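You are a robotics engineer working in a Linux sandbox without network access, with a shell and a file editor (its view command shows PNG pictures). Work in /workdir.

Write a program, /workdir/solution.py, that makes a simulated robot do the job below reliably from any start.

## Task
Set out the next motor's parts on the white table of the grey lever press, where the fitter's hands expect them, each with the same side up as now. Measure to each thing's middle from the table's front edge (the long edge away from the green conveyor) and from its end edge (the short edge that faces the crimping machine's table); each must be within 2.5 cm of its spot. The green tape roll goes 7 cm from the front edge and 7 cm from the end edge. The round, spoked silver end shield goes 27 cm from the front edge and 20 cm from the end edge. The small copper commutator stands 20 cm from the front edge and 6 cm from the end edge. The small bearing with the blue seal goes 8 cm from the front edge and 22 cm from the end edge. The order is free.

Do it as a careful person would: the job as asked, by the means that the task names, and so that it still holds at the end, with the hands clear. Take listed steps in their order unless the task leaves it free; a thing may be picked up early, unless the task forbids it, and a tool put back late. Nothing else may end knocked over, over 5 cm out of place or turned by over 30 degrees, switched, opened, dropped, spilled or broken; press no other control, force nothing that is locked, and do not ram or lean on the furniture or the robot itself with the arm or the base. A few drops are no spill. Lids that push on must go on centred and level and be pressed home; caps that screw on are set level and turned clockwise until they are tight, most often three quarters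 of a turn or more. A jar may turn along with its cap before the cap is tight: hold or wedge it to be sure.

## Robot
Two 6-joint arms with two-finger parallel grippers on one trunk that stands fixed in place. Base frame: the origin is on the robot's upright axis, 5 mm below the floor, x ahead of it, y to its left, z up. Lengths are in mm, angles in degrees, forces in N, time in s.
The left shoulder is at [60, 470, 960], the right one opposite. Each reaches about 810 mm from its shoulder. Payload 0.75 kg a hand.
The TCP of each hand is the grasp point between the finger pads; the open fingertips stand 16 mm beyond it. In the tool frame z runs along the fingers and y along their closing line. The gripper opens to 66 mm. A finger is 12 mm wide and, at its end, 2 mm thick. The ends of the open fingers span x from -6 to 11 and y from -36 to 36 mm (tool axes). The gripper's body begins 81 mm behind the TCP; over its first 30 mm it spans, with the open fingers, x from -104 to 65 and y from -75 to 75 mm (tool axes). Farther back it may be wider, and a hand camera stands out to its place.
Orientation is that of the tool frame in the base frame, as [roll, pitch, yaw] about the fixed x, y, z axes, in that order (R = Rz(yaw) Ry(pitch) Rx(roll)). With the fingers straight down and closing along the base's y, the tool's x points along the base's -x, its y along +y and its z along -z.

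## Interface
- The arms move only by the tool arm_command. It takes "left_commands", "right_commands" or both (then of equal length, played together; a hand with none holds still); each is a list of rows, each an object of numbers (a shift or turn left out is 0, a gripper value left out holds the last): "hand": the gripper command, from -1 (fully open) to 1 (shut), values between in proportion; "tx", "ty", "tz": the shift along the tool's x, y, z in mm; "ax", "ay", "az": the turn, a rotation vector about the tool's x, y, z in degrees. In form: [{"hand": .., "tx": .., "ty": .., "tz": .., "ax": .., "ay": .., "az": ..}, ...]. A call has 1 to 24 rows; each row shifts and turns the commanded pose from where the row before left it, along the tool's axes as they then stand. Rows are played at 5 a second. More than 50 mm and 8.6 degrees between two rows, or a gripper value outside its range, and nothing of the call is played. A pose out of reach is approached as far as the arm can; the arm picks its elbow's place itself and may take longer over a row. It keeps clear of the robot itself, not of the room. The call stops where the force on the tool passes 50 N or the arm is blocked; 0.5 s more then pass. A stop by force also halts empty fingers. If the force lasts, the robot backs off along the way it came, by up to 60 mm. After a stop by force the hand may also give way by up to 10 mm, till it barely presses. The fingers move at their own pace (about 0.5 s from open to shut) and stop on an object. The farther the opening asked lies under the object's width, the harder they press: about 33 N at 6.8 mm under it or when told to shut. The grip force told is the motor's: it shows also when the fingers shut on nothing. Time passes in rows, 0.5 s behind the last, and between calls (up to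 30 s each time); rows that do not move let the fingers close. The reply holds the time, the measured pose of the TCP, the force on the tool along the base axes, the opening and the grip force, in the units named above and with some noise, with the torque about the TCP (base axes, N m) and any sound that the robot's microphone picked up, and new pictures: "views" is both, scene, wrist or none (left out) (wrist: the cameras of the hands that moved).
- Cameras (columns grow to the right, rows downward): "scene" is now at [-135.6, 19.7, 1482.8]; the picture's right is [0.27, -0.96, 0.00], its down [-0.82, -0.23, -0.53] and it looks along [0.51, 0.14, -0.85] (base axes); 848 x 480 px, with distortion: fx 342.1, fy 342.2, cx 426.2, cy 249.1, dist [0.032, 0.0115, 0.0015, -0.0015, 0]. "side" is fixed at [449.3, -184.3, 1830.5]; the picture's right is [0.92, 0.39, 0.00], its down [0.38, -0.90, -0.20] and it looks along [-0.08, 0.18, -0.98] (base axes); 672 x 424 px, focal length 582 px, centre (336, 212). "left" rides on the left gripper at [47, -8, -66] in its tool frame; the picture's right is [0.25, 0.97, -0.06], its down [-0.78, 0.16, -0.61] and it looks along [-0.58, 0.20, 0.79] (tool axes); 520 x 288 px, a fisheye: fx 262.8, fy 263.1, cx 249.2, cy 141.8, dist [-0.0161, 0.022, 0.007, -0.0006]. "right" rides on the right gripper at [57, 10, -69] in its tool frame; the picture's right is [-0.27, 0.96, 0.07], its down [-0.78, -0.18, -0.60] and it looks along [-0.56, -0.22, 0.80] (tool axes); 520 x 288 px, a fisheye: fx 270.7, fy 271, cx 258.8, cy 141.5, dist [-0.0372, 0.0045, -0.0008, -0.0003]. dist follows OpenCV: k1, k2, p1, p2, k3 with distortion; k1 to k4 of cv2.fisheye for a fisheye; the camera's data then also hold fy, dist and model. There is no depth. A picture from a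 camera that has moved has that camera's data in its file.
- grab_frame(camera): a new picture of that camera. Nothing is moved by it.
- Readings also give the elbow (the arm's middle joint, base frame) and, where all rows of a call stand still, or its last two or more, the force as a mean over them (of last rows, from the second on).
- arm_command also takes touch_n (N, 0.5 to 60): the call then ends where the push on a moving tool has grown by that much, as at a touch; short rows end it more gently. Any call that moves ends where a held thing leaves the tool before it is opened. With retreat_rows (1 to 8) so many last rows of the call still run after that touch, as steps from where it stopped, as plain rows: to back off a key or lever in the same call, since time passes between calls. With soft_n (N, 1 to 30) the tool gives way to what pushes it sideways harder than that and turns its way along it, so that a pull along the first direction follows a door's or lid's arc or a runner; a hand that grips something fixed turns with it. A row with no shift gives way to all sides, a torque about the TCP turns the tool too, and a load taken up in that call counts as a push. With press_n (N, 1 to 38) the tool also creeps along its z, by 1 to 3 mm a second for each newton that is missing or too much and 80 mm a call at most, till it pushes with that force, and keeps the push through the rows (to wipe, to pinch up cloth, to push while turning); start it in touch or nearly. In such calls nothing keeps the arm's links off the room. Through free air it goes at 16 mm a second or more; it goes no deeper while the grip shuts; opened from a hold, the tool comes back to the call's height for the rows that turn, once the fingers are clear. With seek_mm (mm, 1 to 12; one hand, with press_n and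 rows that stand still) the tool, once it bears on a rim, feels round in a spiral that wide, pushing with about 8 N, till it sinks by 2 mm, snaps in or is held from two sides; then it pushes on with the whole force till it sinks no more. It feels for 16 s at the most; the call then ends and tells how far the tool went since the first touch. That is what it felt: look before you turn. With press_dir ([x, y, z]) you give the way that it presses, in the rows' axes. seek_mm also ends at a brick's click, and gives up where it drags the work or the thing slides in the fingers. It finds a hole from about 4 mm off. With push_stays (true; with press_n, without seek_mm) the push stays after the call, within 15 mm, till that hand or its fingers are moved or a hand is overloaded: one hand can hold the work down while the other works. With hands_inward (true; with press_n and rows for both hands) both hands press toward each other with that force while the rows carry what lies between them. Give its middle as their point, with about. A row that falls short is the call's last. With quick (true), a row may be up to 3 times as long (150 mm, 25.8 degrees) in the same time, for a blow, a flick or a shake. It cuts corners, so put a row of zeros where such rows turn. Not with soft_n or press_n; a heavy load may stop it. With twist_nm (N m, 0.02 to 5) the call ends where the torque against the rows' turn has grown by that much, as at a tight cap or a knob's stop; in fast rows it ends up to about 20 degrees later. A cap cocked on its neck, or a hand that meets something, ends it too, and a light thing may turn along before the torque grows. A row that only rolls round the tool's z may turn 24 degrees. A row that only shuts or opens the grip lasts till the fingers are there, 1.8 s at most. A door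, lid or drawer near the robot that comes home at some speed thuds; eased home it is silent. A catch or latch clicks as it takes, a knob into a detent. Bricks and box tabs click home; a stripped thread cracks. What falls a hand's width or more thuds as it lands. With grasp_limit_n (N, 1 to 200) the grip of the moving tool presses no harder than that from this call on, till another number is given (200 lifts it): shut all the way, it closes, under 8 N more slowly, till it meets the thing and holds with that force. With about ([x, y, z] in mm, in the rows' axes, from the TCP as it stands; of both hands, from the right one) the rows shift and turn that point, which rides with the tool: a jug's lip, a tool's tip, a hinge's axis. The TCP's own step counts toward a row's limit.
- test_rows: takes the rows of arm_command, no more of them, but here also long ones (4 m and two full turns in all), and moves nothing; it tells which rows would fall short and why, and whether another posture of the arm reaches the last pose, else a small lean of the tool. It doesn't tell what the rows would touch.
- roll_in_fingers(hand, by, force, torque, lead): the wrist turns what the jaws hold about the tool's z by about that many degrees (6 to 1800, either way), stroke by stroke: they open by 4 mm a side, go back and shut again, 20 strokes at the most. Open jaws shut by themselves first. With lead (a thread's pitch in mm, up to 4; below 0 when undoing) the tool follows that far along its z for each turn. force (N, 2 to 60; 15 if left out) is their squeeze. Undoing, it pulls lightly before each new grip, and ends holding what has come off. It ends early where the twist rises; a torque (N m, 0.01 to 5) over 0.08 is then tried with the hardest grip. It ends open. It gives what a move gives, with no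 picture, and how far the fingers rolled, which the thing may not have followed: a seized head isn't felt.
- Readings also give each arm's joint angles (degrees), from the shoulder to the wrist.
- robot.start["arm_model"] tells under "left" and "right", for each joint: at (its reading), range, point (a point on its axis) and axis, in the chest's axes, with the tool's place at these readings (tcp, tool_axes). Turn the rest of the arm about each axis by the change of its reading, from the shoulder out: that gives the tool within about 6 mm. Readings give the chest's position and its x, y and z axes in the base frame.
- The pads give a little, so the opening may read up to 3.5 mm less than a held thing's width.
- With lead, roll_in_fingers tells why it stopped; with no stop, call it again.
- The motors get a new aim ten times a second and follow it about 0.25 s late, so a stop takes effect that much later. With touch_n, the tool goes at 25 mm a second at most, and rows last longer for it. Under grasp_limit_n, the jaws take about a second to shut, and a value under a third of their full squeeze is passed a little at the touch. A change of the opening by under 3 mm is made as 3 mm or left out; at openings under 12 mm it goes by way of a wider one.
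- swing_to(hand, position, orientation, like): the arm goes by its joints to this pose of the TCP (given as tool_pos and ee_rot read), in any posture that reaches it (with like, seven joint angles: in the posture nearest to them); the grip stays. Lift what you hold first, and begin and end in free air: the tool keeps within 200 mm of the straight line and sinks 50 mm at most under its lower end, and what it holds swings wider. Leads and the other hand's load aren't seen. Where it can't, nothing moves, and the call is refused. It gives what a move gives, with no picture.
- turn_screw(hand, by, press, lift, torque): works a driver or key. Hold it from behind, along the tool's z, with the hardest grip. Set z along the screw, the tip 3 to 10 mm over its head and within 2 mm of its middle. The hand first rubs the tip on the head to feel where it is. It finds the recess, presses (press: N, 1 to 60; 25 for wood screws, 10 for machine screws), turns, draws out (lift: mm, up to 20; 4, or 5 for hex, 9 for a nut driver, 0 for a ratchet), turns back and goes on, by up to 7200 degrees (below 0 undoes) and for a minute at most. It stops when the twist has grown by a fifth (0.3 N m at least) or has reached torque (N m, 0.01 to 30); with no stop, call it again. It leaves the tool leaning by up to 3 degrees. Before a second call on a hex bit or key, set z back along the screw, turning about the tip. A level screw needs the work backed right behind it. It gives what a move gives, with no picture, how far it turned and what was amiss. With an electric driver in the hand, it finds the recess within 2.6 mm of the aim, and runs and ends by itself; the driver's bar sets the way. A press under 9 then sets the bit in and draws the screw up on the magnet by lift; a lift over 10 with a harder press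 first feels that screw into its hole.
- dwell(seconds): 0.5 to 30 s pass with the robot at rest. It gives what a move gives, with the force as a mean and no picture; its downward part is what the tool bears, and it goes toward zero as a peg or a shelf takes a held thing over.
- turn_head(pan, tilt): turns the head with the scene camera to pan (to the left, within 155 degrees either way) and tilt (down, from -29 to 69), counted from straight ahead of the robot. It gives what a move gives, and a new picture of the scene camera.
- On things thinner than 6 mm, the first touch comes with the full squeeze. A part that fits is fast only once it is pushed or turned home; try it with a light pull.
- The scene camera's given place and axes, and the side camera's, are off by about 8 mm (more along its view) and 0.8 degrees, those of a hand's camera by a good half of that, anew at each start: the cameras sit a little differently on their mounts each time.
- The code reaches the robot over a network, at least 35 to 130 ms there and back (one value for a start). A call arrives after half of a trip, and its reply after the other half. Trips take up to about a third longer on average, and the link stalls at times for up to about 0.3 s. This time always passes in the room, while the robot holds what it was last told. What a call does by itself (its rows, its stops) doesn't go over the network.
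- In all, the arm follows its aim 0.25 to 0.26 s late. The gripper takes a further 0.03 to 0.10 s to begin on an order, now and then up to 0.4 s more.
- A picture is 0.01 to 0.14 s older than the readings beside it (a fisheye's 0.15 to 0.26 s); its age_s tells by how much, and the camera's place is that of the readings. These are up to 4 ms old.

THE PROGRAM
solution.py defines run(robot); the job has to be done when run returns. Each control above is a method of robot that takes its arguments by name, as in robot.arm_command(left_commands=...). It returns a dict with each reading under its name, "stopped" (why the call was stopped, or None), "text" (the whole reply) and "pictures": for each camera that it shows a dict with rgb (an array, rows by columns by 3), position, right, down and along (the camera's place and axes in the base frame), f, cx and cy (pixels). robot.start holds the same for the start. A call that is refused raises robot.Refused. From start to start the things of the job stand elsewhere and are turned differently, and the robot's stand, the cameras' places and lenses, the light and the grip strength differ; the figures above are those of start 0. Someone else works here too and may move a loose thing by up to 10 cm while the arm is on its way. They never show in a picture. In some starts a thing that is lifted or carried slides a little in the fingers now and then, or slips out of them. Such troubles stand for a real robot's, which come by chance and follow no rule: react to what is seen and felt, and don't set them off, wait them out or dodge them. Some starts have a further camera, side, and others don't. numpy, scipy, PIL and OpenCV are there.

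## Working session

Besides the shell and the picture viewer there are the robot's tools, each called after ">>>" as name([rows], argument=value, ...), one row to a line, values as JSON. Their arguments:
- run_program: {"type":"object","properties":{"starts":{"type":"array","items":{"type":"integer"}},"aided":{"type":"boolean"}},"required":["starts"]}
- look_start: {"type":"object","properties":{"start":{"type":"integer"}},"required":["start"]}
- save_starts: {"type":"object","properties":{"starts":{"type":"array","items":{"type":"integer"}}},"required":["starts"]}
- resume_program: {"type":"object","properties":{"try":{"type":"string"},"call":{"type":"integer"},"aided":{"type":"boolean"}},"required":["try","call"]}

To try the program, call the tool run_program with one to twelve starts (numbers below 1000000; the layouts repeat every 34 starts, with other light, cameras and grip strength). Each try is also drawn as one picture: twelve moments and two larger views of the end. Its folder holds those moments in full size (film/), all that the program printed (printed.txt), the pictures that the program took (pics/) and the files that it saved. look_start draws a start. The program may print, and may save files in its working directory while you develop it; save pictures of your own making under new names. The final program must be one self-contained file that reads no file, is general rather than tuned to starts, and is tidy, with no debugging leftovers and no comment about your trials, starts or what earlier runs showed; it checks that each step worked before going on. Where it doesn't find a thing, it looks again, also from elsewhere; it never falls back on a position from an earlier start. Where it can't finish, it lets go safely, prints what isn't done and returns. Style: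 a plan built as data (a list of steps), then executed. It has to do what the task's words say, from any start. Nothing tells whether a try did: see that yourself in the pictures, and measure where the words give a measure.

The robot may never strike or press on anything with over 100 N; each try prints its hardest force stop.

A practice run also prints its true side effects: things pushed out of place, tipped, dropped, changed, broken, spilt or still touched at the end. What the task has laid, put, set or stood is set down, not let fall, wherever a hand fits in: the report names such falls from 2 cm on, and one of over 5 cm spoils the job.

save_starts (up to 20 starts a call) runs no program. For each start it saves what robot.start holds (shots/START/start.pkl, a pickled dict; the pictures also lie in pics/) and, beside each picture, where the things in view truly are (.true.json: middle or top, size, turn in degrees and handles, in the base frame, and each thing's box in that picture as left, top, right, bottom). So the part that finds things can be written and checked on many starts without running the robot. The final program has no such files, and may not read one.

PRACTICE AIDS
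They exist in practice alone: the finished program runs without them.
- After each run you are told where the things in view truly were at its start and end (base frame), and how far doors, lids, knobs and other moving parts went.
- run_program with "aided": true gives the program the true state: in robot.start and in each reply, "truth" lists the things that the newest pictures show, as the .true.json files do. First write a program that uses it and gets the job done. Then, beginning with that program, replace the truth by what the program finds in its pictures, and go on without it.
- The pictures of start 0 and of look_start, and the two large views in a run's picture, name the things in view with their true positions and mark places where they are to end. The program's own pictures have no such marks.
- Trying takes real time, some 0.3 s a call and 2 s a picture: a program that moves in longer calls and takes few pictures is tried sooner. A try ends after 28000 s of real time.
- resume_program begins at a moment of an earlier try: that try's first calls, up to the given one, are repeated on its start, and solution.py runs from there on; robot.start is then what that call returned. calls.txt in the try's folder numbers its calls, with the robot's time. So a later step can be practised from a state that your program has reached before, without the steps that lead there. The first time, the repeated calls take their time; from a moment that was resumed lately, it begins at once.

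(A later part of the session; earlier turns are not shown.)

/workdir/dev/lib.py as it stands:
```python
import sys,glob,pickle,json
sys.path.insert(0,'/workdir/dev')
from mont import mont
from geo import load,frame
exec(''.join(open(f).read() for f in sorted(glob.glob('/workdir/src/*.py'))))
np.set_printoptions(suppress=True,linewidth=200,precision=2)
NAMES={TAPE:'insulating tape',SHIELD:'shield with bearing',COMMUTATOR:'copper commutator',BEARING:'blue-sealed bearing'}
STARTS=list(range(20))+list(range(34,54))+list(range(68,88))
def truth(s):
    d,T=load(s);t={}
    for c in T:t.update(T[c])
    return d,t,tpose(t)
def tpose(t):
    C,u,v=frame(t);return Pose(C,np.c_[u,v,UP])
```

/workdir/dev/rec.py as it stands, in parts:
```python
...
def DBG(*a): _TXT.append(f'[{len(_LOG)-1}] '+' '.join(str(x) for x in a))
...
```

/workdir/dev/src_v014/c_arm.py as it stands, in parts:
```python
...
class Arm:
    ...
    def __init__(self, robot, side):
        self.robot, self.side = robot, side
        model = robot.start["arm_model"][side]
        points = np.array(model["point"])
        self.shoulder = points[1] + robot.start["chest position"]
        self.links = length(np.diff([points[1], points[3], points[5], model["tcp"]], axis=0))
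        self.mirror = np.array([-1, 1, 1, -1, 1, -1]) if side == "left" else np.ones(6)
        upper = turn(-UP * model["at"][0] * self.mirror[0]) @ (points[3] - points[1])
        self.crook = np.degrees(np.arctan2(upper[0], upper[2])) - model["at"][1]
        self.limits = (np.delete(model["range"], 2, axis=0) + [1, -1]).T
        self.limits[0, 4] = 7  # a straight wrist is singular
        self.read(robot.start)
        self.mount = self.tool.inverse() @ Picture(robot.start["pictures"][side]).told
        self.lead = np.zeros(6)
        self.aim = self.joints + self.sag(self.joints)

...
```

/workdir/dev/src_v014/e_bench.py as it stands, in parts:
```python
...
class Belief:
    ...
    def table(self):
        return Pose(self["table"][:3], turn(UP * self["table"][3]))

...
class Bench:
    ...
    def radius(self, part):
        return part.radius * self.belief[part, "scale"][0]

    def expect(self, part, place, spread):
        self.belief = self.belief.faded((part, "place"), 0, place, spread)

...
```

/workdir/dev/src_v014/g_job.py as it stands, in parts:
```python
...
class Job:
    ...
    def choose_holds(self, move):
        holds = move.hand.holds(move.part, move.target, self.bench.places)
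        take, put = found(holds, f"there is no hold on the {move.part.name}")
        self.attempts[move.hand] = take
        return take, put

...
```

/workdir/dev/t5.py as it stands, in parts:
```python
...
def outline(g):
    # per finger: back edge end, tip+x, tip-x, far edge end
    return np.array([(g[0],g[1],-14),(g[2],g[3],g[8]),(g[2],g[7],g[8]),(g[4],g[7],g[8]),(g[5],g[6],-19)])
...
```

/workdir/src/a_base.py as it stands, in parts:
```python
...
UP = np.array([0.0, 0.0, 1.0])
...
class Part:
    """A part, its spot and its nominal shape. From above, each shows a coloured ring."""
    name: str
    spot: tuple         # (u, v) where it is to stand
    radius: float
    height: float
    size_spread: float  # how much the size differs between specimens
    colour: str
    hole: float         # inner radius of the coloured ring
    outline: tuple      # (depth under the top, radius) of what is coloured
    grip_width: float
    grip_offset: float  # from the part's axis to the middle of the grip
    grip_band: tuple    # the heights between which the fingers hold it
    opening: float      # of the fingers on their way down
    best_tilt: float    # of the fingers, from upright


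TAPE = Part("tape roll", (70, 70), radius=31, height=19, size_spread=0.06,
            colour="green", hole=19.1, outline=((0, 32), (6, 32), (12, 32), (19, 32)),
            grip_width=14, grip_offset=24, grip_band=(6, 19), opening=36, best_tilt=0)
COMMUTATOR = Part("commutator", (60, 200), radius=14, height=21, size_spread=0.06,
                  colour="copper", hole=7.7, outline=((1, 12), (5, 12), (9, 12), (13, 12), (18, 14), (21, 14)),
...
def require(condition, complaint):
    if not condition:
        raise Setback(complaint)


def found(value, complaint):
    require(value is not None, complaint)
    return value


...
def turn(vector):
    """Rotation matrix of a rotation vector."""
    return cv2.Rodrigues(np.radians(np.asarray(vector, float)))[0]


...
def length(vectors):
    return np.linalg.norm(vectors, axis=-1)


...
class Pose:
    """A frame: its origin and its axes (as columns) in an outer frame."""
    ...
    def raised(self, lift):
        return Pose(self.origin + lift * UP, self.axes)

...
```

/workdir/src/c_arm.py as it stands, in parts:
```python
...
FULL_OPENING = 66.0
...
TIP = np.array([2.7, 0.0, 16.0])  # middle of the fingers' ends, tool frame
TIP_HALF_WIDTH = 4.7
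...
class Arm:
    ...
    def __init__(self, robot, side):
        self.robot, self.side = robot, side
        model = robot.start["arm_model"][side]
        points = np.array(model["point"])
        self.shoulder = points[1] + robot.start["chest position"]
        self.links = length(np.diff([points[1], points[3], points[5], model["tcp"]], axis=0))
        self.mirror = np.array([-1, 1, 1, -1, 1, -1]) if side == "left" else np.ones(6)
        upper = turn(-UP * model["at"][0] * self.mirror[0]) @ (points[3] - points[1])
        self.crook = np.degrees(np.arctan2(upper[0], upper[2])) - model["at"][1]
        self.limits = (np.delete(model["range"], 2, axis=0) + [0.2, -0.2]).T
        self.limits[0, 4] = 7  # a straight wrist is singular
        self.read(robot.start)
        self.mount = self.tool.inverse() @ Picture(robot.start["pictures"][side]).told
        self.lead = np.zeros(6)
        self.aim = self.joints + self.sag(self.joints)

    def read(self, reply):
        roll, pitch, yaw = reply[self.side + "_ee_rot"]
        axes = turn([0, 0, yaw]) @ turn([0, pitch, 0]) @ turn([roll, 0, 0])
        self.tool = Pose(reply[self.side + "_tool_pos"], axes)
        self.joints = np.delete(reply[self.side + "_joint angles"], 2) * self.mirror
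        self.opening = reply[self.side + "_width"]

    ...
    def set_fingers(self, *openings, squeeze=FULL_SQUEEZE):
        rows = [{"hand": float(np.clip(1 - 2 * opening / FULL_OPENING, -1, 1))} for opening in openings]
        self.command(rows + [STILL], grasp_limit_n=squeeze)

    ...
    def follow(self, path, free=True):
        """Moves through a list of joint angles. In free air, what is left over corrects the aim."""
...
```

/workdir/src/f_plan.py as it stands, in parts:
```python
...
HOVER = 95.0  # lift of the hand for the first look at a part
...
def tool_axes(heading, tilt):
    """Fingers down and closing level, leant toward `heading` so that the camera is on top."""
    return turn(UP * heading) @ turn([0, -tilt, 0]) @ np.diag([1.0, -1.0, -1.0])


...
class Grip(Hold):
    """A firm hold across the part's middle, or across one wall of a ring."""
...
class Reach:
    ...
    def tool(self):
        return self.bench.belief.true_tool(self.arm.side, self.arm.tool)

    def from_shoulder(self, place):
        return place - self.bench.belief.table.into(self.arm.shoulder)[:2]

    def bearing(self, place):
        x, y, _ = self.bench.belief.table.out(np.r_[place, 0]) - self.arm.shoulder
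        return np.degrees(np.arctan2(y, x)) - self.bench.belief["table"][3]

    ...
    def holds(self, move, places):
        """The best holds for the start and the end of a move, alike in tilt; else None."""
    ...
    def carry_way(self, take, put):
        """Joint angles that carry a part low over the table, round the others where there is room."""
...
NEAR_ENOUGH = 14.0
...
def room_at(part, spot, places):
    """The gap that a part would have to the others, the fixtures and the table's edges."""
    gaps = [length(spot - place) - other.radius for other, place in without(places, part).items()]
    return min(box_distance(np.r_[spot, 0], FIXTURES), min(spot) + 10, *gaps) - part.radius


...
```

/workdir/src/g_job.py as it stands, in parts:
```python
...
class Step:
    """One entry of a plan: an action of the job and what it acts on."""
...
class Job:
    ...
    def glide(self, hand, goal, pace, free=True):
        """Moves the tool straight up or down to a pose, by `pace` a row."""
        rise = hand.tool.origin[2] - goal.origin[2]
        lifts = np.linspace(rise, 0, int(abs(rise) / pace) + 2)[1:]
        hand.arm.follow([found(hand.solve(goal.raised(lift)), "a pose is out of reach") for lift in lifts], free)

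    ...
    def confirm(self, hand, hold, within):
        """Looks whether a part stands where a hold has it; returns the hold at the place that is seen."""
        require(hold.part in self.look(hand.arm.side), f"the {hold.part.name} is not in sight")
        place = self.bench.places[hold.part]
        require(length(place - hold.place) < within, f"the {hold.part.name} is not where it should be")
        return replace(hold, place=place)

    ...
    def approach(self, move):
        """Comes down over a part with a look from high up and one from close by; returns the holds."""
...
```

```bash
cd /workdir && cat src/f_plan.py src/g_job.py
```

```text
# ---------------------------------------------------------------- ways to move

HOVER = 95.0  # lift of the hand for the first look at a part

# Headings of the hand, from the arm's own bearing.
TWISTS = (4, 8, 15, 25, 40, 60, 90, 120, 150, 180, 210, 240, 270, 300, 320, 335, 345, 352, 356)


def tool_axes(heading, tilt):
    """Fingers down and closing level, leant toward `heading` so that the camera is on top."""
    return turn(UP * heading) @ turn([0, -tilt, 0]) @ np.diag([1.0, -1.0, -1.0])


@dataclass(frozen=True)
class Hold:
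    """How a hand meets a part that stands at `place`."""
    part: Part
    place: np.ndarray
    heading: float
    tilt: float
    offset: float      # of the pinch from the part's axis
    rise: float = 0.0  # of the fingers over their usual height on the part

    def resembles(self, other):
        return (self.part is other.part and length(self.place - other.place) < 15
                and abs(self.heading - other.heading) + abs(self.tilt - other.tilt) < 12)


class Grip(Hold):
    """A firm hold across the part's middle, or across one wall of a ring."""
    lift, highest_lift = 16.0, HOVER  # over whatever is beneath the part, and over the table
    squeeze = FULL_SQUEEZE

    @staticmethod
    def styles(part):
        """Prices, tilts and offsets. Any flatter, and the gripper's body would meet the table."""
        return [(abs(tilt - part.best_tilt), tilt, offset) for tilt in (0, 8, 15, 20, 25, 30, 34, 38, 42, 46)
                for offset in sorted({-part.grip_offset, part.grip_offset})]

    def gaps(self):
        """Between the fingers, on their way down and when shut on the part."""
        return self.part.opening, self.part.grip_width

    def pose(self, lift):
        axes, (low, high) = tool_axes(self.heading, self.tilt), self.part.grip_band
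        low += TIP_HALF_WIDTH * axes[2, 0]
        pinch = np.r_[self.place, (low + high) / 2 + self.rise + lift] + self.offset * axes[:, 1]
        tips = pinch + axes[:, 2] / axes[2, 2] * (low - high) / 2
        return Pose(tips - axes @ TIP, axes)


class Nip(Hold):
    """The very fingertips on the part's flanks, short of its middle. It reaches farther, but only slides the part."""
    lift, highest_lift = 1.0, 2.0
    squeeze = 5.0  # a hard one would squeeze the part out

    @staticmethod
    def styles(part):
        return [(150 * share ** 2, tilt, share * (part.grip_offset + part.grip_width / 2))
                for tilt in (40, 43, 46, 49) if tilt < 43.5 + 0.3 * part.grip_band[1]
                for share in (0.2, 0.35, 0.45, 0.52, 0.59, 0.65)]

    def gaps(self):
        radius = self.part.grip_offset + self.part.grip_width / 2
        return min(2 * radius + 10, FULL_OPENING), 2 * np.sqrt(radius ** 2 - self.offset ** 2) - 4

    def pose(self, lift):
        axes, short = tool_axes(self.heading, self.tilt), turn(UP * self.heading) @ [self.offset, 0, 0]
        far_corners = np.r_[self.place, self.part.grip_band[1] - 3 + self.rise + lift] - short
        return Pose(far_corners - axes @ (TIP + [TIP_HALF_WIDTH, 0, 0]), axes)


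class Reach:
    """One arm at the bench: the poses and ways open to it, in table coordinates."""

    def __init__(self, arm, bench):
        self.arm, self.bench = arm, bench
        self.failed = []  # holds in which a pick came to nothing

    @property
    def tool(self):
        return self.bench.belief.true_tool(self.arm.side, self.arm.tool)

    def from_shoulder(self, place):
        return place - self.bench.belief.table.into(self.arm.shoulder)[:2]

    def bearing(self, place):
        x, y, _ = self.bench.belief.table.out(np.r_[place, 0]) - self.arm.shoulder
        return np.degrees(np.arctan2(y, x)) - self.bench.belief["table"][3]

    def solve(self, tool, short=25):
        """Joint angles for a pose of the tool; None if they fall more than `short` short of it."""
        reading = self.bench.belief.reading_for(self.arm.side, tool)
        joints = self.arm.solve(reading)
        miss = reading.inverse() @ self.arm.chain(joints)[2]
        return joints if length(miss.origin) + 2 * length(turn_vector(miss.axes)) < short else None

    def clearance(self, joints, opening, places):
        """The least gap between the arm and the fixtures, the trunk or the parts at `places`."""
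        balls, reading = self.arm.balls(joints, opening), self.arm.chain(joints)[2]
        balls = balls[length(balls[:, :3] - self.arm.shoulder) > 180]
        centres = self.bench.belief.true_tool(self.arm.side, reading).out(reading.into(balls[:, :3]))
        return np.min(self.bench.distance(centres, places) - balls[:, 3])

    def effort(self, joints):
        """Grows with a long roll of the wrist, a twisted forearm, a stretched elbow and joints near their ends."""
        stretch = max(36 + self.arm.crook - joints[2], 0)
        cramp = max(5 - abs(joints - self.arm.limits).min(), 0)
        return 0.04 * abs(joints[5] - self.arm.joints[5]) + 0.1 * abs(joints[3]) + 0.08 * stretch ** 2 + cramp ** 2

    def view_of(self, place, distance):
        """Joint angles at which the hand's camera looks at a place on the table; None if there are none."""
        options = []
        for tilt, twist in product((0, 15, 30), TWISTS):
            axes = tool_axes(self.bearing(place) + twist, tilt)
            joints = self.solve(Pose(np.r_[place, 0] - axes @ self.arm.mount.out([0, 0, distance]), axes), 60)
            if joints is not None and (gap := self.clearance(joints, FULL_OPENING, self.bench.places)) > 20:
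                options.append((self.effort(joints) - 0.6 * tilt - min(gap, 60), joints))
        return cheapest(options)

    def hold_cost(self, hold, others):
        down, up = self.solve(hold.pose(0), short=0.5), self.solve(hold.pose(HOVER))
        if down is None or up is None:
            return np.inf
        gap = min(self.clearance(down, hold.gaps()[0], others), self.clearance(up, FULL_OPENING, others) - 8)
        return self.effort(down) + 400 / gap + 15 * sum(map(hold.resembles, self.failed)) if gap > 2 else np.inf

    def holds(self, move, places):
        """The best holds for the start and the end of a move, alike in tilt; else None."""
        part, others, options = move.part, without(places, move.part), []
        for price, tilt, offset in move.kind.styles(part):
            ends = []
            for place in (places[part], move.target):
                holds = [move.kind(part, place, self.bearing(place) + twist, tilt, offset) for twist in TWISTS]
                ends.append([(self.hold_cost(hold, others), hold) for hold in holds])
            options += [(price + first + second + 0.05 * abs(take.heading - put.heading), (take, put))
                        for (first, take), (second, put) in product(*ends) if abs(take.heading - put.heading) < 130]
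        return cheapest(options)

    def way_to(self, goal):
        """A clear way to some joint angles: straight, or else with the arm drawn in on the way."""
        arm, start, places = self.arm, self.arm.joints, self.bench.places
        routes = [[start, goal]]
        for waist in (start[0], goal[0], 0, -45, 45):
            routes.append([start, arm.drawn_in(start[0], start[5]), arm.drawn_in(waist, start[5]),
                           arm.drawn_in(waist, goal[5]), arm.drawn_in(goal[0], goal[5]), goal])
        options = []
        for route in routes:
            way = subdivided(route, 5)
            lowest = min(self.bench.belief.true_tool(arm.side, arm.chain(joints)[2]).out(TIP)[2] for joints in way)
            gap = min(lowest - 20, *(self.clearance(joints, FULL_OPENING, places) for joints in way))
            if gap > 30:
                return route[1:]
            options.append((-gap if gap > 3 else np.inf, route[1:]))
        return cheapest(options)

    def carry_way(self, take, put):
        """Joint angles that carry a part low over the table, round the others where there is room."""
        others, options = without(self.bench.places, take.part), []
        span = put.place - take.place
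        aside = np.array([-span[1], span[0]]) / (length(span) + 1e-6)
        shares = np.linspace(0, 1, int(max(length(span) / 14, abs(put.heading - take.heading) / 6)) + 4)
        for bow, wave in product((0, -30, 30, -60, 60, -90, 90, -120, 120), (0, -25, 25)):
            swerve = bow * np.sin(np.pi * shares) + wave * np.sin(2 * np.pi * shares)
            track = take.place + np.outer(shares, span) + np.outer(swerve, aside)
            lifts = take.lift + self.bench.heights_under(track, self.bench.radius(take.part), others)
            way = [self.solve(replace(take, place=place, heading=heading).pose(lift), short=12) for place, lift, heading
                   in zip(track, lifts, take.heading + shares * (put.heading - take.heading))]
            if any(joints is None for joints in way) or abs(np.diff(way, axis=0)).max() > 60:
                continue
            gap = min(self.clearance(joints, take.gaps()[1], others) for joints in way)
            if gap > 2 and lifts.max() < take.highest_lift and track.min() > min(32, take.place.min() - 1):
                detour = abs(bow) + abs(wave)
                options.append((0.1 * detour + 2 * lifts.max() + 200 / gap + max(map(self.effort, way)), way))
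        return cheapest(options)


# ---------------------------------------------------------------- the order of moves

NEAR_ENOUGH = 14.0
SPARE_SPOTS = plane_grid(np.arange(50, 340, 20), np.arange(50, 440, 20), 0)[..., :2].reshape(-1, 2)


@dataclass(frozen=True)
class Move:
    hand: Reach
    part: Part
    target: np.ndarray
    kind: type = Grip


def room_at(part, spot, places):
    """The gap that a part would have to the others, the fixtures and the table's edges."""
    gaps = [length(spot - place) - other.radius for other, place in without(places, part).items()]
    return min(box_distance(np.r_[spot, 0], FIXTURES), min(spot) + 10, *gaps) - part.radius


def move_cost(move, source, places):
    """A rough price of a move, from how far the arm stretches and how tight the target is."""
    stretch = max(length(move.hand.from_shoulder(place)) for place in (source, move.target))
    stretch -= move.hand.arm.links[:2].sum()
    room = room_at(move.part, move.target, places)
    if stretch > 150 or room < 14:
        return np.inf
    return 1 + (max(stretch, 0) / 90) ** 4 + 2 * max(stretch - 125, 0) + 15 / room


def slides_nearer(hand, part, places):
    """Priced routes of one move that slide a part from the limit of the arm's reach to well within it."""
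    outward = hand.from_shoulder(places[part])
    stretch = length(outward) - hand.arm.links[:2].sum()
    if not 120 < stretch < 185:
        return []
    options = []
    for left_over, slant in product((95, 110), (0, -25, 25)):
        shift = turn(UP * slant)[:2, :2] @ outward / length(outward) * (stretch - left_over)
        move = Move(hand, part, places[part] - shift, Nip)
        if room_at(part, move.target, places) > 14:
            options.append((left_over / 7 + abs(slant) / 25, [move]))
    return options


def routes_home(hands, part, places):
    """Lists of moves that bring a part to its spot, by one hand or both in turn, or within reach; best first."""
    options = [option for hand in hands for option in slides_nearer(hand, part, places)]
    for hand, shortfall in product(hands, (0, 10)):
        outward = hand.from_shoulder(part.spot)
        last = Move(hand, part, part.spot - shortfall * outward / length(outward))
        if move_cost(last, last.target, places) == np.inf:
            continue
        options.append((shortfall + move_cost(last, places[part], places), [last]))
        relays = [Move(helper, part, spot) for helper in hands if helper is not hand for spot in SPARE_SPOTS]
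        relays = [(shortfall + move_cost(first, places[part], places) + move_cost(last, first.target, places),
                   [first, last]) for first in relays]
        options += sorted(relays, key=lambda option: option[0])[:5]
    return by_cost(options)


def routes_aside(hands, waiting, places):
    """Routes for a waiting part that begin with moving another part out of its way, to a roomy spot."""
    moves = [Move(*choice) for choice in product(hands, places, SPARE_SPOTS[::2])]
    moves = by_cost([(move_cost(move, places[move.part], places), move) for move in moves])
    tried = []
    for move in moves:
        if all(move.part is not old.part or length(move.target - old.target) > 100 for old in tried):
            tried.append(move)
            for part in waiting:
                if part is not move.part:
                    yield from ([move] + route for route in routes_home(hands, part, after(move, places))[:2])


def after(move, places):
    return places | {move.part: move.target}


def workable(route, places):
    for move in route:
        if move.hand.holds(move, places) is None:
            return False
        places = after(move, places)
    return True


def order_moves(hands, places):
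    """The moves that bring the parts to their spots, as far as a way is found."""
    moves = []
    while waiting := [part for part in places if length(places[part] - part.spot) > NEAR_ENOUGH]:
        routes = chain((route for part in waiting for route in routes_home(hands, part, places)),
                       routes_aside(hands, waiting, places))
        route = next((route for route in routes if workable(route, places)), None)
        if route is None:
            break
        for move in route:
            moves.append(move)
            places = after(move, places)
    return moves


# ---------------------------------------------------------------- the job

ROUNDS = 24         # of planning and working
CLOSING_ROUNDS = 3  # after these, only to let go and to clear the hands
TOLERANCE = 25.0
HEAD_TILT = 50.0
GAUGE_SPOTS = ((190, 200), (140, 300), (240, 130), (130, 140), (230, 330))
EDGE_SPOTS = ((90, 90), (70, 180), (180, 70), (40, 40))
SEARCH_SPOTS = ((110, 110), (280, 110), (110, 280), (280, 280), (170, 430), (420, 70))


class Step:
    """One entry of a plan: an action of the job and what it acts on."""

    def __init__(self, action, *arguments):
        self.action, self.arguments = action, arguments


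class Job:
    """The actions of which a plan is made. Each checks its result and raises Setback if it is amiss."""

    def __init__(self, robot):
        self.robot = robot
        self.arms = [Arm(robot, side) for side in ("left", "right")]
        self.bench, self.hands = None, []
        self.attempts = {}  # hand -> the hold in which it is about to take a part up
        self.holding = {}   # hand -> the holds in which it took its part up and is to set it down

    def look(self, camera):
        picture = Picture(self.robot.grab_frame(camera=camera)["pictures"][camera])
        return self.bench.observe(camera, picture)

    def head_picture(self, pan, tilt):
        return Picture(self.robot.turn_head(pan=float(pan), tilt=float(tilt))["pictures"]["scene"])

    def look_at(self, hand, place, distance):
        joints = hand.view_of(np.array(place), distance)
        way = None if joints is None else hand.way_to(joints)
        if way is not None:
            hand.arm.follow(way)
            self.look(hand.arm.side)

    def travel(self, hand, joints):
        hand.arm.follow(found(hand.way_to(found(joints, "a pose is out of reach")), "no way is clear"))

    def glide(self, hand, goal, pace, free=True):
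        """Moves the tool straight up or down to a pose, by `pace` a row."""
        rise = hand.tool.origin[2] - goal.origin[2]
        lifts = np.linspace(rise, 0, int(abs(rise) / pace) + 2)[1:]
        hand.arm.follow([found(hand.solve(goal.raised(lift)), "a pose is out of reach") for lift in lifts], free)

    def locate_table(self):
        """Draws the arms in and turns the head until the table shows."""
        for arm in self.arms:
            arm.follow([arm.drawn_in(arm.joints[0], arm.joints[5])])
        first_pan = self.robot.start["head pan, tilt"][0]
        for pan, tilt in ((first_pan, HEAD_TILT), (0, 40), (50, HEAD_TILT), (-50, HEAD_TILT)):
            picture = self.head_picture(pan, tilt)
            picture.hide_robot(self.arms)
            table = find_table(picture)
            if table is not None:
                self.bench = Bench(table, self.arms)
                self.hands = [Reach(arm, self.bench) for arm in self.arms]
                return
        raise Setback("the table is not in sight")

    def park(self, hand):
        arm = hand.arm
        rests = [arm.drawn_in(waist, arm.joints[5]) for waist in (0, -15, 15, -30, 30)]
        rest = cheapest([(abs(joints[0]) - 2 * min(hand.clearance(joints, FULL_OPENING, {}), 50), joints)
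                         for joints in rests])
        if abs(rest - arm.joints).max() > 3:
            self.travel(hand, rest)

    def survey(self):
        """Parks the arms and finds every part: from above, and failing that with the hands' cameras."""
        for hand in self.hands:
            self.park(hand)
        x, y, _ = self.bench.belief.table.out([300, 250, 0])
        pan, seen, last_places = np.degrees(np.arctan2(y, x)), set(), self.bench.places
        for aside, tilt in ((0, HEAD_TILT), (20, 65)):
            seen |= self.bench.observe("scene", self.head_picture(pan + aside, tilt))
            if "side" in self.robot.start["pictures"] and len(seen) < len(PARTS):
                seen |= self.look("side")
            self.bench.located &= seen
            if len(seen) == len(PARTS):
                return
        for place in [place for part, place in last_places.items() if part not in seen] + list(SEARCH_SPOTS):
            if len(self.bench.located) < len(PARTS):
                hand = min(self.hands, key=lambda hand: length(hand.from_shoulder(place)))
                self.look_at(hand, place, 300)
                self.park(hand)

    def gauge(self, hand):
        """Measures a hand's camera against its fingers, then the hand against the table's two edges."""
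        for place in GAUGE_SPOTS:
            if hand.arm.side not in self.bench.gauged:
                self.look_at(hand, place, 210)
        for place in EDGE_SPOTS:
            self.look_at(hand, place, 290)
            if len(self.bench.close_edges) == 2:
                return

    def confirm(self, hand, hold, within):
        """Looks whether a part stands where a hold has it; returns the hold at the place that is seen."""
        require(hold.part in self.look(hand.arm.side), f"the {hold.part.name} is not in sight")
        place = self.bench.places[hold.part]
        require(length(place - hold.place) < within, f"the {hold.part.name} is not where it should be")
        return replace(hold, place=place)

    def choose_holds(self, move):
        take, put = found(move.hand.holds(move, self.bench.places), f"there is no hold on the {move.part.name}")
        self.attempts[move.hand] = take
        return take, put

    def approach(self, move):
        """Comes down over a part with a look from high up and one from close by; returns the holds."""
        hand, part = move.hand, move.part
        take, put = self.choose_holds(move)
        self.travel(hand, hand.solve(take.pose(HOVER)))
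        self.confirm(hand, take, 30)
        take, put = self.choose_holds(move)
        self.travel(hand, hand.solve(take.pose(HOVER - 10)))
        self.glide(hand, take.pose(part.height + 14 - part.grip_band[0]), 15)
        return self.confirm(hand, take, 10), put

    def pick(self, move):
        """Lowers the fingers round a part, shuts them and lifts it a little."""
        hand, part, arm = move.hand, move.part, move.hand.arm
        take, put = self.approach(move)
        require(room_at(part, move.target, self.bench.places) > 8, f"the {part.name}'s target is taken")
        require(hand.carry_way(take, put), f"there is no way to carry the {part.name}")
        opening, width = take.gaps()
        arm.set_fingers(opening)
        self.glide(hand, take.pose(part.height + 5 - part.grip_band[0]), 5)
        self.glide(hand, take.pose(0), 5, free=False)
        miss = hand.tool.out(TIP) - take.pose(0).out(TIP)
        require(length(miss) < 9, f"the fingers did not get down round the {part.name}")
        take, put = self.holding[hand] = replace(take, rise=miss[2]), replace(put, rise=miss[2])
        self.bench.expect(part, take.place, 10)
        arm.set_fingers(*np.linspace(opening, width - 4, 5)[1:], 0, squeeze=take.squeeze)
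        require(-8 < arm.opening - width < 12, f"the fingers did not shut on the {part.name}")
        for _ in range(2):  # the second time makes up for what the load pulls the arm down
            self.glide(hand, take.pose(take.lift), 6)
        del self.attempts[hand]

    def place(self, move):
        """Carries the held part to its target, sets it down and looks where it stands."""
        hand, arm = move.hand, move.hand.arm
        take, put = self.holding[hand]
        arm.follow(found(hand.carry_way(take, put), f"there is no way to carry the {move.part.name}"))
        require(arm.opening > EMPTY, f"the {move.part.name} has left the fingers")
        self.set_down(hand, put.pose(0))
        self.bench.expect(move.part, put.place, 10)
        self.glide(hand, put.pose(HOVER - put.rise), 15)
        arm.set_fingers(FULL_OPENING)
        self.confirm(hand, put, NEAR_ENOUGH)

    def set_down(self, hand, tool):
        """Lowers a held part to where it should touch and on until the hand stops sinking, then lets go."""
        arm, (take, _) = hand.arm, self.holding[hand]
        self.glide(hand, tool, 4, free=False)
        for depth in range(3, 60, 3):
            height = hand.tool.origin[2]
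            self.glide(hand, tool.raised(-depth), 100, free=False)
            if hand.tool.origin[2] > max(height - 1, tool.origin[2] - depth + 2):
                break
        arm.follow([arm.joints], free=False)
        arm.set_fingers(*np.linspace(arm.opening, take.gaps()[0], 4)[1:])
        del self.holding[hand]
        self.glide(hand, hand.tool.raised(30), 5)

    def let_go(self):
        """After a setback: sets down what a hand still holds and lifts the hands clear of the table."""
        for hand in self.hands:
            if hand in self.attempts:
                hand.failed.append(self.attempts.pop(hand))
            if hand in self.holding and hand.arm.opening > EMPTY:
                self.set_down(hand, hand.tool)
            self.holding.pop(hand, None)
            height = hand.tool.out(TIP)[2]
            if height < HOVER - 10:
                self.glide(hand, hand.tool.raised(HOVER - height), 10)
            if hand.arm.opening < FULL_OPENING - 3:
                hand.arm.set_fingers(FULL_OPENING)

    def report(self):
        places = self.bench.places if self.bench else {}
        for part in PARTS:
            if part not in places:
                print(f"Not done: the {part.name} was not found.")
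            elif length(places[part] - part.spot) > TOLERANCE:
                print(f"Not done: the {part.name} is {length(places[part] - part.spot):.0f} mm from its spot.")


def plan_look_round(job):
    """The steps that free the hands and find out how things stand."""
    return [Step(job.let_go if job.bench else job.locate_table), Step(job.survey)]


def plan_work(job):
    """The steps that are still needed, from what is known now. Only one arm is out at a time."""
    plan, gauged = [], set(job.bench.gauged)
    for hand, moves in groupby(order_moves(job.hands, job.bench.places), key=lambda move: move.hand):
        if hand.arm.side not in gauged:
            gauged.add(hand.arm.side)
            plan.append(Step(job.gauge, hand))
        for move in moves:
            plan += [Step(job.pick, move), Step(job.place, move)]
        plan.append(Step(job.park, hand))
    return plan + [Step(job.survey)] if plan else []


def run(robot):
    job = Job(robot)
    plan = plan_look_round(job)
    for count in range(ROUNDS + CLOSING_ROUNDS):
        try:
            for step in plan:
                step.action(*step.arguments)
            plan = plan_work(job) if count < ROUNDS else []
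        except (Setback, robot.Refused, np.linalg.LinAlgError) as setback:
            print(f"Planning anew: {setback}")
            plan = plan_look_round(job)
        if not plan:
            break
    else:
        print("Not done: the hands are not parked and the table is not checked.")
    job.report()
```

```bash
cd /workdir && cat dev/build.sh dev/shim.py dev/rec.py && cat dev/t17.py dev/t18.py && ls runs | tail -20
```

```text
cd /workdir; cat src/*.py "$@" dev/rec.py > solution.py; python3 -m py_compile solution.py


_J=Job.__init__
def _init(self,robot):
    S=robot.start
    S.setdefault('arm_model',{'left': {'at': [25.32, 13.23, 0.0, 84.51, -0.02, 82.96, 25.28], 'range': [[-175.0, 175.0], [-104.0, 70.0], [0.0, 0.0], [2.0, 178.0], [-175.0, 175.0], [-105.0, 126.0], [-175.0, 175.0]], 'point': [[60.0, 470.0, -48.0], [60.0, 470.0, 0.0], [60.0, 470.0, 0.0], [174.5, 415.9, 278.4], [353.6, 331.1, 251.5], [443.2, 288.7, 238.1], [442.0, 289.3, 133.3]], 'axis': [[0.0, 0.0, -1.0], [0.4276, 0.904, 0.0], [0.0, 0.0, 0.0], [0.4276, 0.904, 0.0], [-0.8957, 0.4237, 0.1345], [0.4277, 0.9039, 0.0003], [0.0108, -0.0055, 0.9999]], 'slides': [False, False, False, False, False, False, False], 'tcp': [441.1, 289.8, 38.3], 'tool_axes': [[-1.0, -0.0001, 0.01], [-0.0001, 1.0, 0.0055], [-0.01, 0.0055, -0.9999]]}, 'right': {'at': [51.82, 16.36, 0.0, 70.9, -0.05, 93.63, 51.72], 'range': [[-175.0, 175.0], [-104.0, 70.0], [0.0, 0.0], [2.0, 178.0], [-175.0, 175.0], [-105.0, 126.0], [-175.0, 175.0]], 'point': [[60.0, -470.0, -48.1], [60.0, -470.0, 0.0], [60.0, -470.0, 0.0], [147.6, -358.6, 271.1], [271.0, -201.6, 280.6], [332.8, -123.1, 285.4], [331.9, -124.4, 180.6]], 'axis': [[0.0, 0.0, 1.0], [-0.7861, 0.6181, 0.0], [0.0, 0.0, 0.0], [-0.7861, 0.6181, 0.0], [0.6174, 0.7852, 0.0477], [-0.7861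, 0.6182, -0.0009], [-0.0089, -0.0128, -0.9999]], 'slides': [False, False, False, False, False, False, False], 'tcp': [331.1, -125.6, 85.7], 'tool_axes': [[-1.0, -0.0008, 0.0082], [-0.0009, 0.9999, -0.0128], [-0.0081, -0.0128, -0.9999]]}})
    S.setdefault('pictures',{})
    for c in ('left','right','side'): S['pictures'][c]=robot.grab_frame(camera=c)['pictures'][c]
    _J(self,robot)
Job.__init__=_init


import pickle,time,traceback
_LOG=[];_TXT=[]
def DBG(*a): _TXT.append(f'[{len(_LOG)-1}] '+' '.join(str(x) for x in a))
_print=print
def print(*a): DBG(*a);_print(*[str(x)[:160] for x in a])
class Rec:
    def __init__(s,r):
        s.r=r;s.start=r.start;s.Refused=r.Refused;_LOG.append(('start',{},r.start))
    def __getattr__(s,n):
        def f(**kw):
            o=getattr(s.r,n)(**kw);_LOG.append((n,kw,o));return o
        return f
_obs=Bench.observe
def _observe(self,name,pic):
    seen=_obs(self,name,pic);b=self.belief
    DBG('   see',name,' '.join(f'{p.name[0]}{b[p,"place"]}x{b[p,"scale"][0]:.3f}' for p in PARTS if p in seen),'T',b['table'],*(('err',b[name,'error']+b[name,'drift'],'m',b[name,'mount']) if name in self.arms else ()))
    return seen
Bench.observe=_observe
_om=order_moves
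def order_moves(h,p):
    t=time.process_time();m=_om(h,p);DBG('PLAN',[(x.hand.arm.side[0],x.part.name[0]+('' if x.kind is Grip else '~'),x.target.round().tolist()) for x in m],round(time.process_time()-t,1));return m
import sys
_req=require
def require(c,t):
    fr=sys._getframe(1);L=fr.f_locals
    if 'get down' in t:
        take,put,hand=L['take'],L['put'],L['hand']
        DBG('take',hand.arm.side,take.part.name,take.place,'tilt',take.tilt,'tw',round(take.heading-hand.bearing(take.place)),round(put.heading-hand.bearing(put.place)),'miss',L['miss']@turn(UP*take.heading),*(('NIP',round(take.offset,1),round(length(hand.from_shoulder(take.place))),take.gaps()) if type(take) is Nip else ()))
    if 'did not shut' in t or 'has left' in t: DBG('  width',L['arm'].opening)
    if 'where it should' in t and fr.f_back.f_code.co_name=='leave': DBG('  put off by',L['place']-L['hold'].place)
    _req(c,t)
_gl=Job.glide
def _glide(self,hand,goal,pace,free=True):
    _gl(self,hand,goal,pace,free)
    if pace==100:
        L=sys._getframe(1).f_locals;DBG('   depth',L['depth'],round(L['height']-L['tool'].origin[2],1),hand.tool.origin-L['tool'].origin)
Job.glide=_glide
_run=run
def run(robot):
    np.set_printoptions(suppress=True,linewidth=200,precision=1)
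    r=Rec(robot)
    try:_run(r)
    finally:
        DBG('cpu',round(time.process_time()));open('dbg.txt','w').write('\n'.join(_TXT)+'\n');pickle.dump(_LOG,open('log.pkl','wb'))
# the mover strikes at any pick of the plan
exec(open('/workdir/dev/lib.py').read())
import time,sys
class R: pass
rng=np.random.default_rng(int(sys.argv[1])+10*int(sys.argv[2]));n=bad=slides=0
def setp(P):
    for x in PARTS: b.expect(x,P[x],1)
for s in range(int(sys.argv[1]),20,2):
    d,t,TP=truth(s);R.start=d;arms=[Arm(R,h) for h in('left','right')];b=Bench(TP,arms);hands=[Reach(a,b) for a in arms]
    for k in (0,34,68):
        t2=truth(s+k)[1]
        for p in PARTS:
            if NAMES[p] in t2: b.expect(p,tpose(t2).into(t2[NAMES[p]]['centre'])[:2],1);b.located.add(p)
    P0={p:v.copy() for p,v in b.places.items()}
    M0=order_moves(hands,P0)
    for i,m0 in enumerate(M0):
      p=m0.part
      for rep in range(int(sys.argv[3])):
        while True:
            a=rng.uniform(0,2*np.pi);q=P0[p]+min(rng.uniform(55,120),100)*np.array([np.cos(a),np.sin(a)])
            if room_at(p,q,P0)>5 and q.min()>p.radius: break
        setp(P0|{p:q})
        for a in arms:a.joints=a.drawn_in(0,0)
        t0=time.time();M=order_moves(hands,b.places);dt=time.time()-t0;why=''
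        for m in M:
            H=m.hand;hh=H.holds(m,b.places)
            if hh is None: why+=' nohold';break
            a,c=hh;slides+=m.kind is Nip
            if H.way_to(H.solve(a.pose(HOVER))) is None: why+=' noway'+m.part.name[0]
            if H.carry_way(a,c) is None: why+=' nocarry'+m.part.name[0]
            b.expect(m.part,m.target,1);H.arm.joints=H.solve(c.pose(HOVER))
        left=[x.name[0] for x in PARTS if length(b.places[x]-x.spot)>14.1];n+=1
        if left or why or dt>12 or len(M)>len(M0)-i+2:
            bad+=bool(left or why);print(s,p.name[0],P0[p].round(),q.round(),'room',round(room_at(p,q,P0)),'dist',[round(length(H.from_shoulder(q))) for H in hands],left,why,round(dt,1),' '.join(x.hand.arm.side[0]+x.part.name[0]+'~'*(x.kind is Nip) for x in M),flush=True)
      P0=after(m0,P0)
print('bad',bad,'of',n,'slides',slides)
exec(open('/workdir/dev/lib.py').read())
class R: pass
rng=np.random.default_rng(0);D={p:[] for p in PARTS}
for s in range(20):
    d,t,TP=truth(s);R.start=d;arms=[Arm(R,h) for h in('left','right')];b=Bench(TP,arms);hands=[Reach(a,b) for a in arms]
    for k in (0,34,68):
        t2=truth(s+k)[1]
        for p in PARTS:
            if NAMES[p] in t2: b.expect(p,tpose(t2).into(t2[NAMES[p]]['centre'])[:2],1);b.located.add(p)
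    P0=b.places
    for p in PARTS*300:
        while True:
            a=rng.uniform(0,2*np.pi);q=P0[p]+min(rng.uniform(55,120),100)*np.array([np.cos(a),np.sin(a)])
            if room_at(p,q,P0)>5 and q.min()>p.radius: break
        D[p].append(min(length(H.from_shoulder(q)) for H in hands))
for p in PARTS: print(p.name,100*np.histogram(D[p],[0,730,740,750,760,770,780,900])[0]/6000)
012_start3410
012_start3411
012_start3412
012_start3413
012_start3414
012_start3418
013_start38
013_start43
013_start50
014_start20
014_start21
014_start22
014_start23
014_start24
014_start25
014_start26
015_start26
016_start26
017_start26
018_start26
```

```bash
cd /workdir && mkdir -p dev/src_nip && cp src/*.py dev/src_nip/ && cp dev/src_v014/c_arm.py dev/src_v014/g_job.py src/ && python3 - <<'E'
import re
def sub(f,a,b):
    s=open(f).read();assert s.count(a)==1,(f,a,s.count(a));open(f,'w').write(s.replace(a,b))
sub('src/c_arm.py','+ [1, -1]).T','+ [0.2, -0.2]).T')
f='src/f_plan.py';s=open(f).read()
i,j=s.index('class Grip(Hold):'),s.index('class Reach:')
s=s[:i]+'''class Grip(Hold):
    """A firm hold across the part's middle, or across one wall of a ring."""
    lift, highest_lift = 16.0, HOVER  # over whatever is beneath the part, and over the table

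    @staticmethod
    def styles(part):
        """Prices, tilts and offsets. Any flatter, and the gripper's body would meet the table."""
        return [(abs(tilt - part.best_tilt), tilt, offset) for tilt in (0, 8, 15, 20, 25, 30, 34, 38, 42, 46)
                for offset in sorted({-part.grip_offset, part.grip_offset})]

    def gaps(self):
        """Between the fingers, on their way down and while they move the part."""
        return self.part.opening, self.part.grip_width

    def pose(self, lift):
        axes, (low, high) = tool_axes(self.heading, self.tilt), self.part.grip_band
        low += TIP_HALF_WIDTH * axes[2, 0]
        pinch = np.r_[self.place, (low + high) / 2 + self.rise + lift] + self.offset * axes[:, 1]
        tips = pinch + axes[:, 2] / axes[2, 2] * (low - high) / 2
        return Pose(tips - axes @ TIP, axes)

    def over_top(self, gap):
        return self.pose(self.part.height - self.part.grip_band[0] + gap)


class Touch(Hold):
    """The fingertips laid on the part's top. They reach farther so, but can only slide the part."""
    lift, highest_lift = -6.0, 0.0

    @staticmethod
    def styles(part):
        """Prices, tilts and offsets toward the arm, as far as the part would not tip."""
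        return [(2 * offset + tilt, tilt, offset) for tilt in (46, 50, 53) for offset in (0, 3, 6, 9, 12)
                if offset < min(part.ring, part.radius - 0.9 * part.height) and tilt < 47 + part.height / 3]

    def gaps(self):
        return (2 * np.sqrt(self.part.ring ** 2 - self.offset ** 2) - 2,) * 2

    def pose(self, lift):
        axes = tool_axes(self.heading, self.tilt)
        corners = np.r_[self.place, self.part.height + lift] - self.offset * turn(UP * self.heading)[:, 0]
        return Pose(corners - axes @ (TIP - [TIP_HALF_WIDTH, 0, 0]), axes)

    over_top = pose


'''+s[j:]
s=s.replace('Nip','Touch').replace('of the pinch from','of the fingertips from')
open(f,'w').write(s)
sub('src/a_base.py','''    best_tilt: float    # of the fingers, from upright
''','''    best_tilt: float    # of the fingers, from upright

    @property
    def ring(self):
        """The coloured ring's mean radius."""
        return (self.hole + self.outline[0][1]) / 2
''')
g='src/g_job.py'
sub(g,'''        holds = move.hand.holds(move.part, move.target, self.bench.places)
        take, put = found(holds, f"there is no hold on the {move.part.name}")
''','''        take, put = found(move.hand.holds(move, self.bench.places), f"there is no hold on the {move.part.name}")
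''')
sub(g,'''        self.glide(hand, take.pose(part.height + 14 - part.grip_band[0]), 15)
        return self.confirm(hand, take, 10), put
''','''        self.glide(hand, take.over_top(14), 15)
        take = self.confirm(hand, take, 10)
        require(room_at(part, move.target, self.bench.places) > 8, f"the {part.name}'s target is taken")
        require(hand.carry_way(take, put), f"there is no way to move the {part.name}")
        hand.arm.set_fingers(take.gaps()[0])
        self.glide(hand, take.over_top(5), 5)
        self.glide(hand, take.pose(0), 5, free=False)
        return take, put

    def leave(self, hand, put):
        """Goes up from a part and looks whether it stands where it was to go."""
        self.bench.expect(put.part, put.place, 10)
        self.glide(hand, hand.tool.raised(30), 5)
        self.glide(hand, put.pose(HOVER - put.rise), 15)
        hand.arm.set_fingers(FULL_OPENING)
        self.confirm(hand, put, NEAR_ENOUGH)

    def slide(self, move):
        """Lays the fingertips on a part and draws it over the table."""
        take, put = self.approach(move)
        self.glide(move.hand, take.pose(take.lift), 3, free=False)
        move.hand.arm.follow(move.hand.carry_way(take, put), free=False)
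        self.leave(move.hand, put)
        del self.attempts[move.hand]
''')
sub(g,'''        require(room_at(part, move.target, self.bench.places) > 8, f"the {part.name}'s target is taken")
        require(hand.carry_way(take, put), f"there is no way to carry the {part.name}")
        arm.set_fingers(part.opening)
        self.glide(hand, take.pose(part.height + 5 - part.grip_band[0]), 5)
        self.glide(hand, take.pose(0), 5, free=False)
''','')
sub(g,'''        self.bench.expect(move.part, put.place, 10)
        self.glide(hand, put.pose(HOVER - put.rise), 15)
        arm.set_fingers(FULL_OPENING)
        self.confirm(hand, put, NEAR_ENOUGH)
''','''        self.leave(hand, put)
''')
sub(g,'''        del self.holding[hand]
        self.glide(hand, hand.tool.raised(30), 5)
''','''        del self.holding[hand]
''')
sub(g,'hand.tool.raised(HOVER - height), 10)','hand.tool.raised(HOVER - height), 6)')
sub(g,'"""Comes down over a part with','"""Comes down to a part, with')
sub(g,'''            plan += [Step(job.pick, move), Step(job.place, move)]
''','''            plan += [Step(job.pick, move), Step(job.place, move)] if move.kind is Grip else [Step(job.slide, move)]
''')
sub('dev/rec.py',''',*(('NIP',round(take.offset,1),round(length(hand.from_shoulder(take.place))),take.gaps()) if type(take) is Nip else ()))''',''')
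    if 'no way to move' in t and type(L['take']) is Touch:
        take,put,hand=L['take'],L['put'],L['hand'];DBG('TOUCH',take.place,put.place,take.tilt,take.offset,round(length(hand.from_shoulder(take.place))),take.gaps(),'tw',round(take.heading-hand.bearing(take.place)),round(put.heading-hand.bearing(put.place)))''')
E
sed -i 's/Nip/Touch/g' dev/t17.py; sh dev/build.sh dev/shim.py
```

```text
(no output)
```

>>> resume_program(try="runs/014_start26", call=19)

```text
start 26: the program ran to its end; ended at 505 s after 217 calls; force stops 0; side effects: none; picture: runs/019_start26/film.png
truly, at the start (base frame, mm): insulating tape middle [619.0, 115.0, 783.0], turned -17.0 degrees; lever press table top [550.0, 24.0, 774.0], turned -48.0 degrees; shield with bearing middle [584.0, -13.0, 784.0], turned -138.0 degrees; copper commutator middle [448.0, -28.0, 785.0], turned -75.0 degrees; blue-sealed bearing middle [529.0, 91.0, 779.0], turned 20.0 degrees; press-fit bearing middle [584.0, -13.0, 798.0], slid to 0.0 (shut 0.0, open 9.0); lever press ram middle [747.0, -162.0, 1039.0], slid to -0.0 (shut 0.0, open 60.0)
truly, at the end (base frame, mm): insulating tape middle [707.0, 89.0, 783.0], turned -15.0 degrees; lever press table top [550.0, 24.0, 774.0], turned -48.0 degrees; shield with bearing middle [584.0, -13.0, 784.0], turned -138.0 degrees; copper commutator middle [448.0, -28.0, 785.0], turned -75.0 degrees; blue-sealed bearing middle [529.0, 91.0, 779.0], turned 20.0 degrees
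truly, parts that move: press-fit bearing slides from 0 (shut) to 9 (open) mm: 0 at the start, 0 to 0 on the way, 0 at the end; lever press ram slides from 0 (shut) to 60 (open) mm: -0 at the start, -0 to -0 on the way, -0 at the end
Planning anew: the tape roll is not where it should be
Planning anew: the tape roll is not where it should be
Planning anew: the tape roll is not where it should be
Planning anew: the tape roll is not where it should be
Planning anew: the tape roll is not where it should be
Planning anew: the tape roll is not where it should be
Planning anew: the tape roll is not where it should be
Planning anew: the tape roll is not where it should be
Planning anew: the tape roll is not where it should be
Planning anew: the tape roll is not where it should be
Planning anew: the tape roll is not where it should be
Planning anew: the tape roll is not where it should be
Not done: the tape roll is 334 mm from its spot.
Not done: the commutator is 144 mm from its spot.
Not done: the end shield is 77 mm from its spot.
Not done: the blue-sealed bearing is 181 mm from its spot.
```

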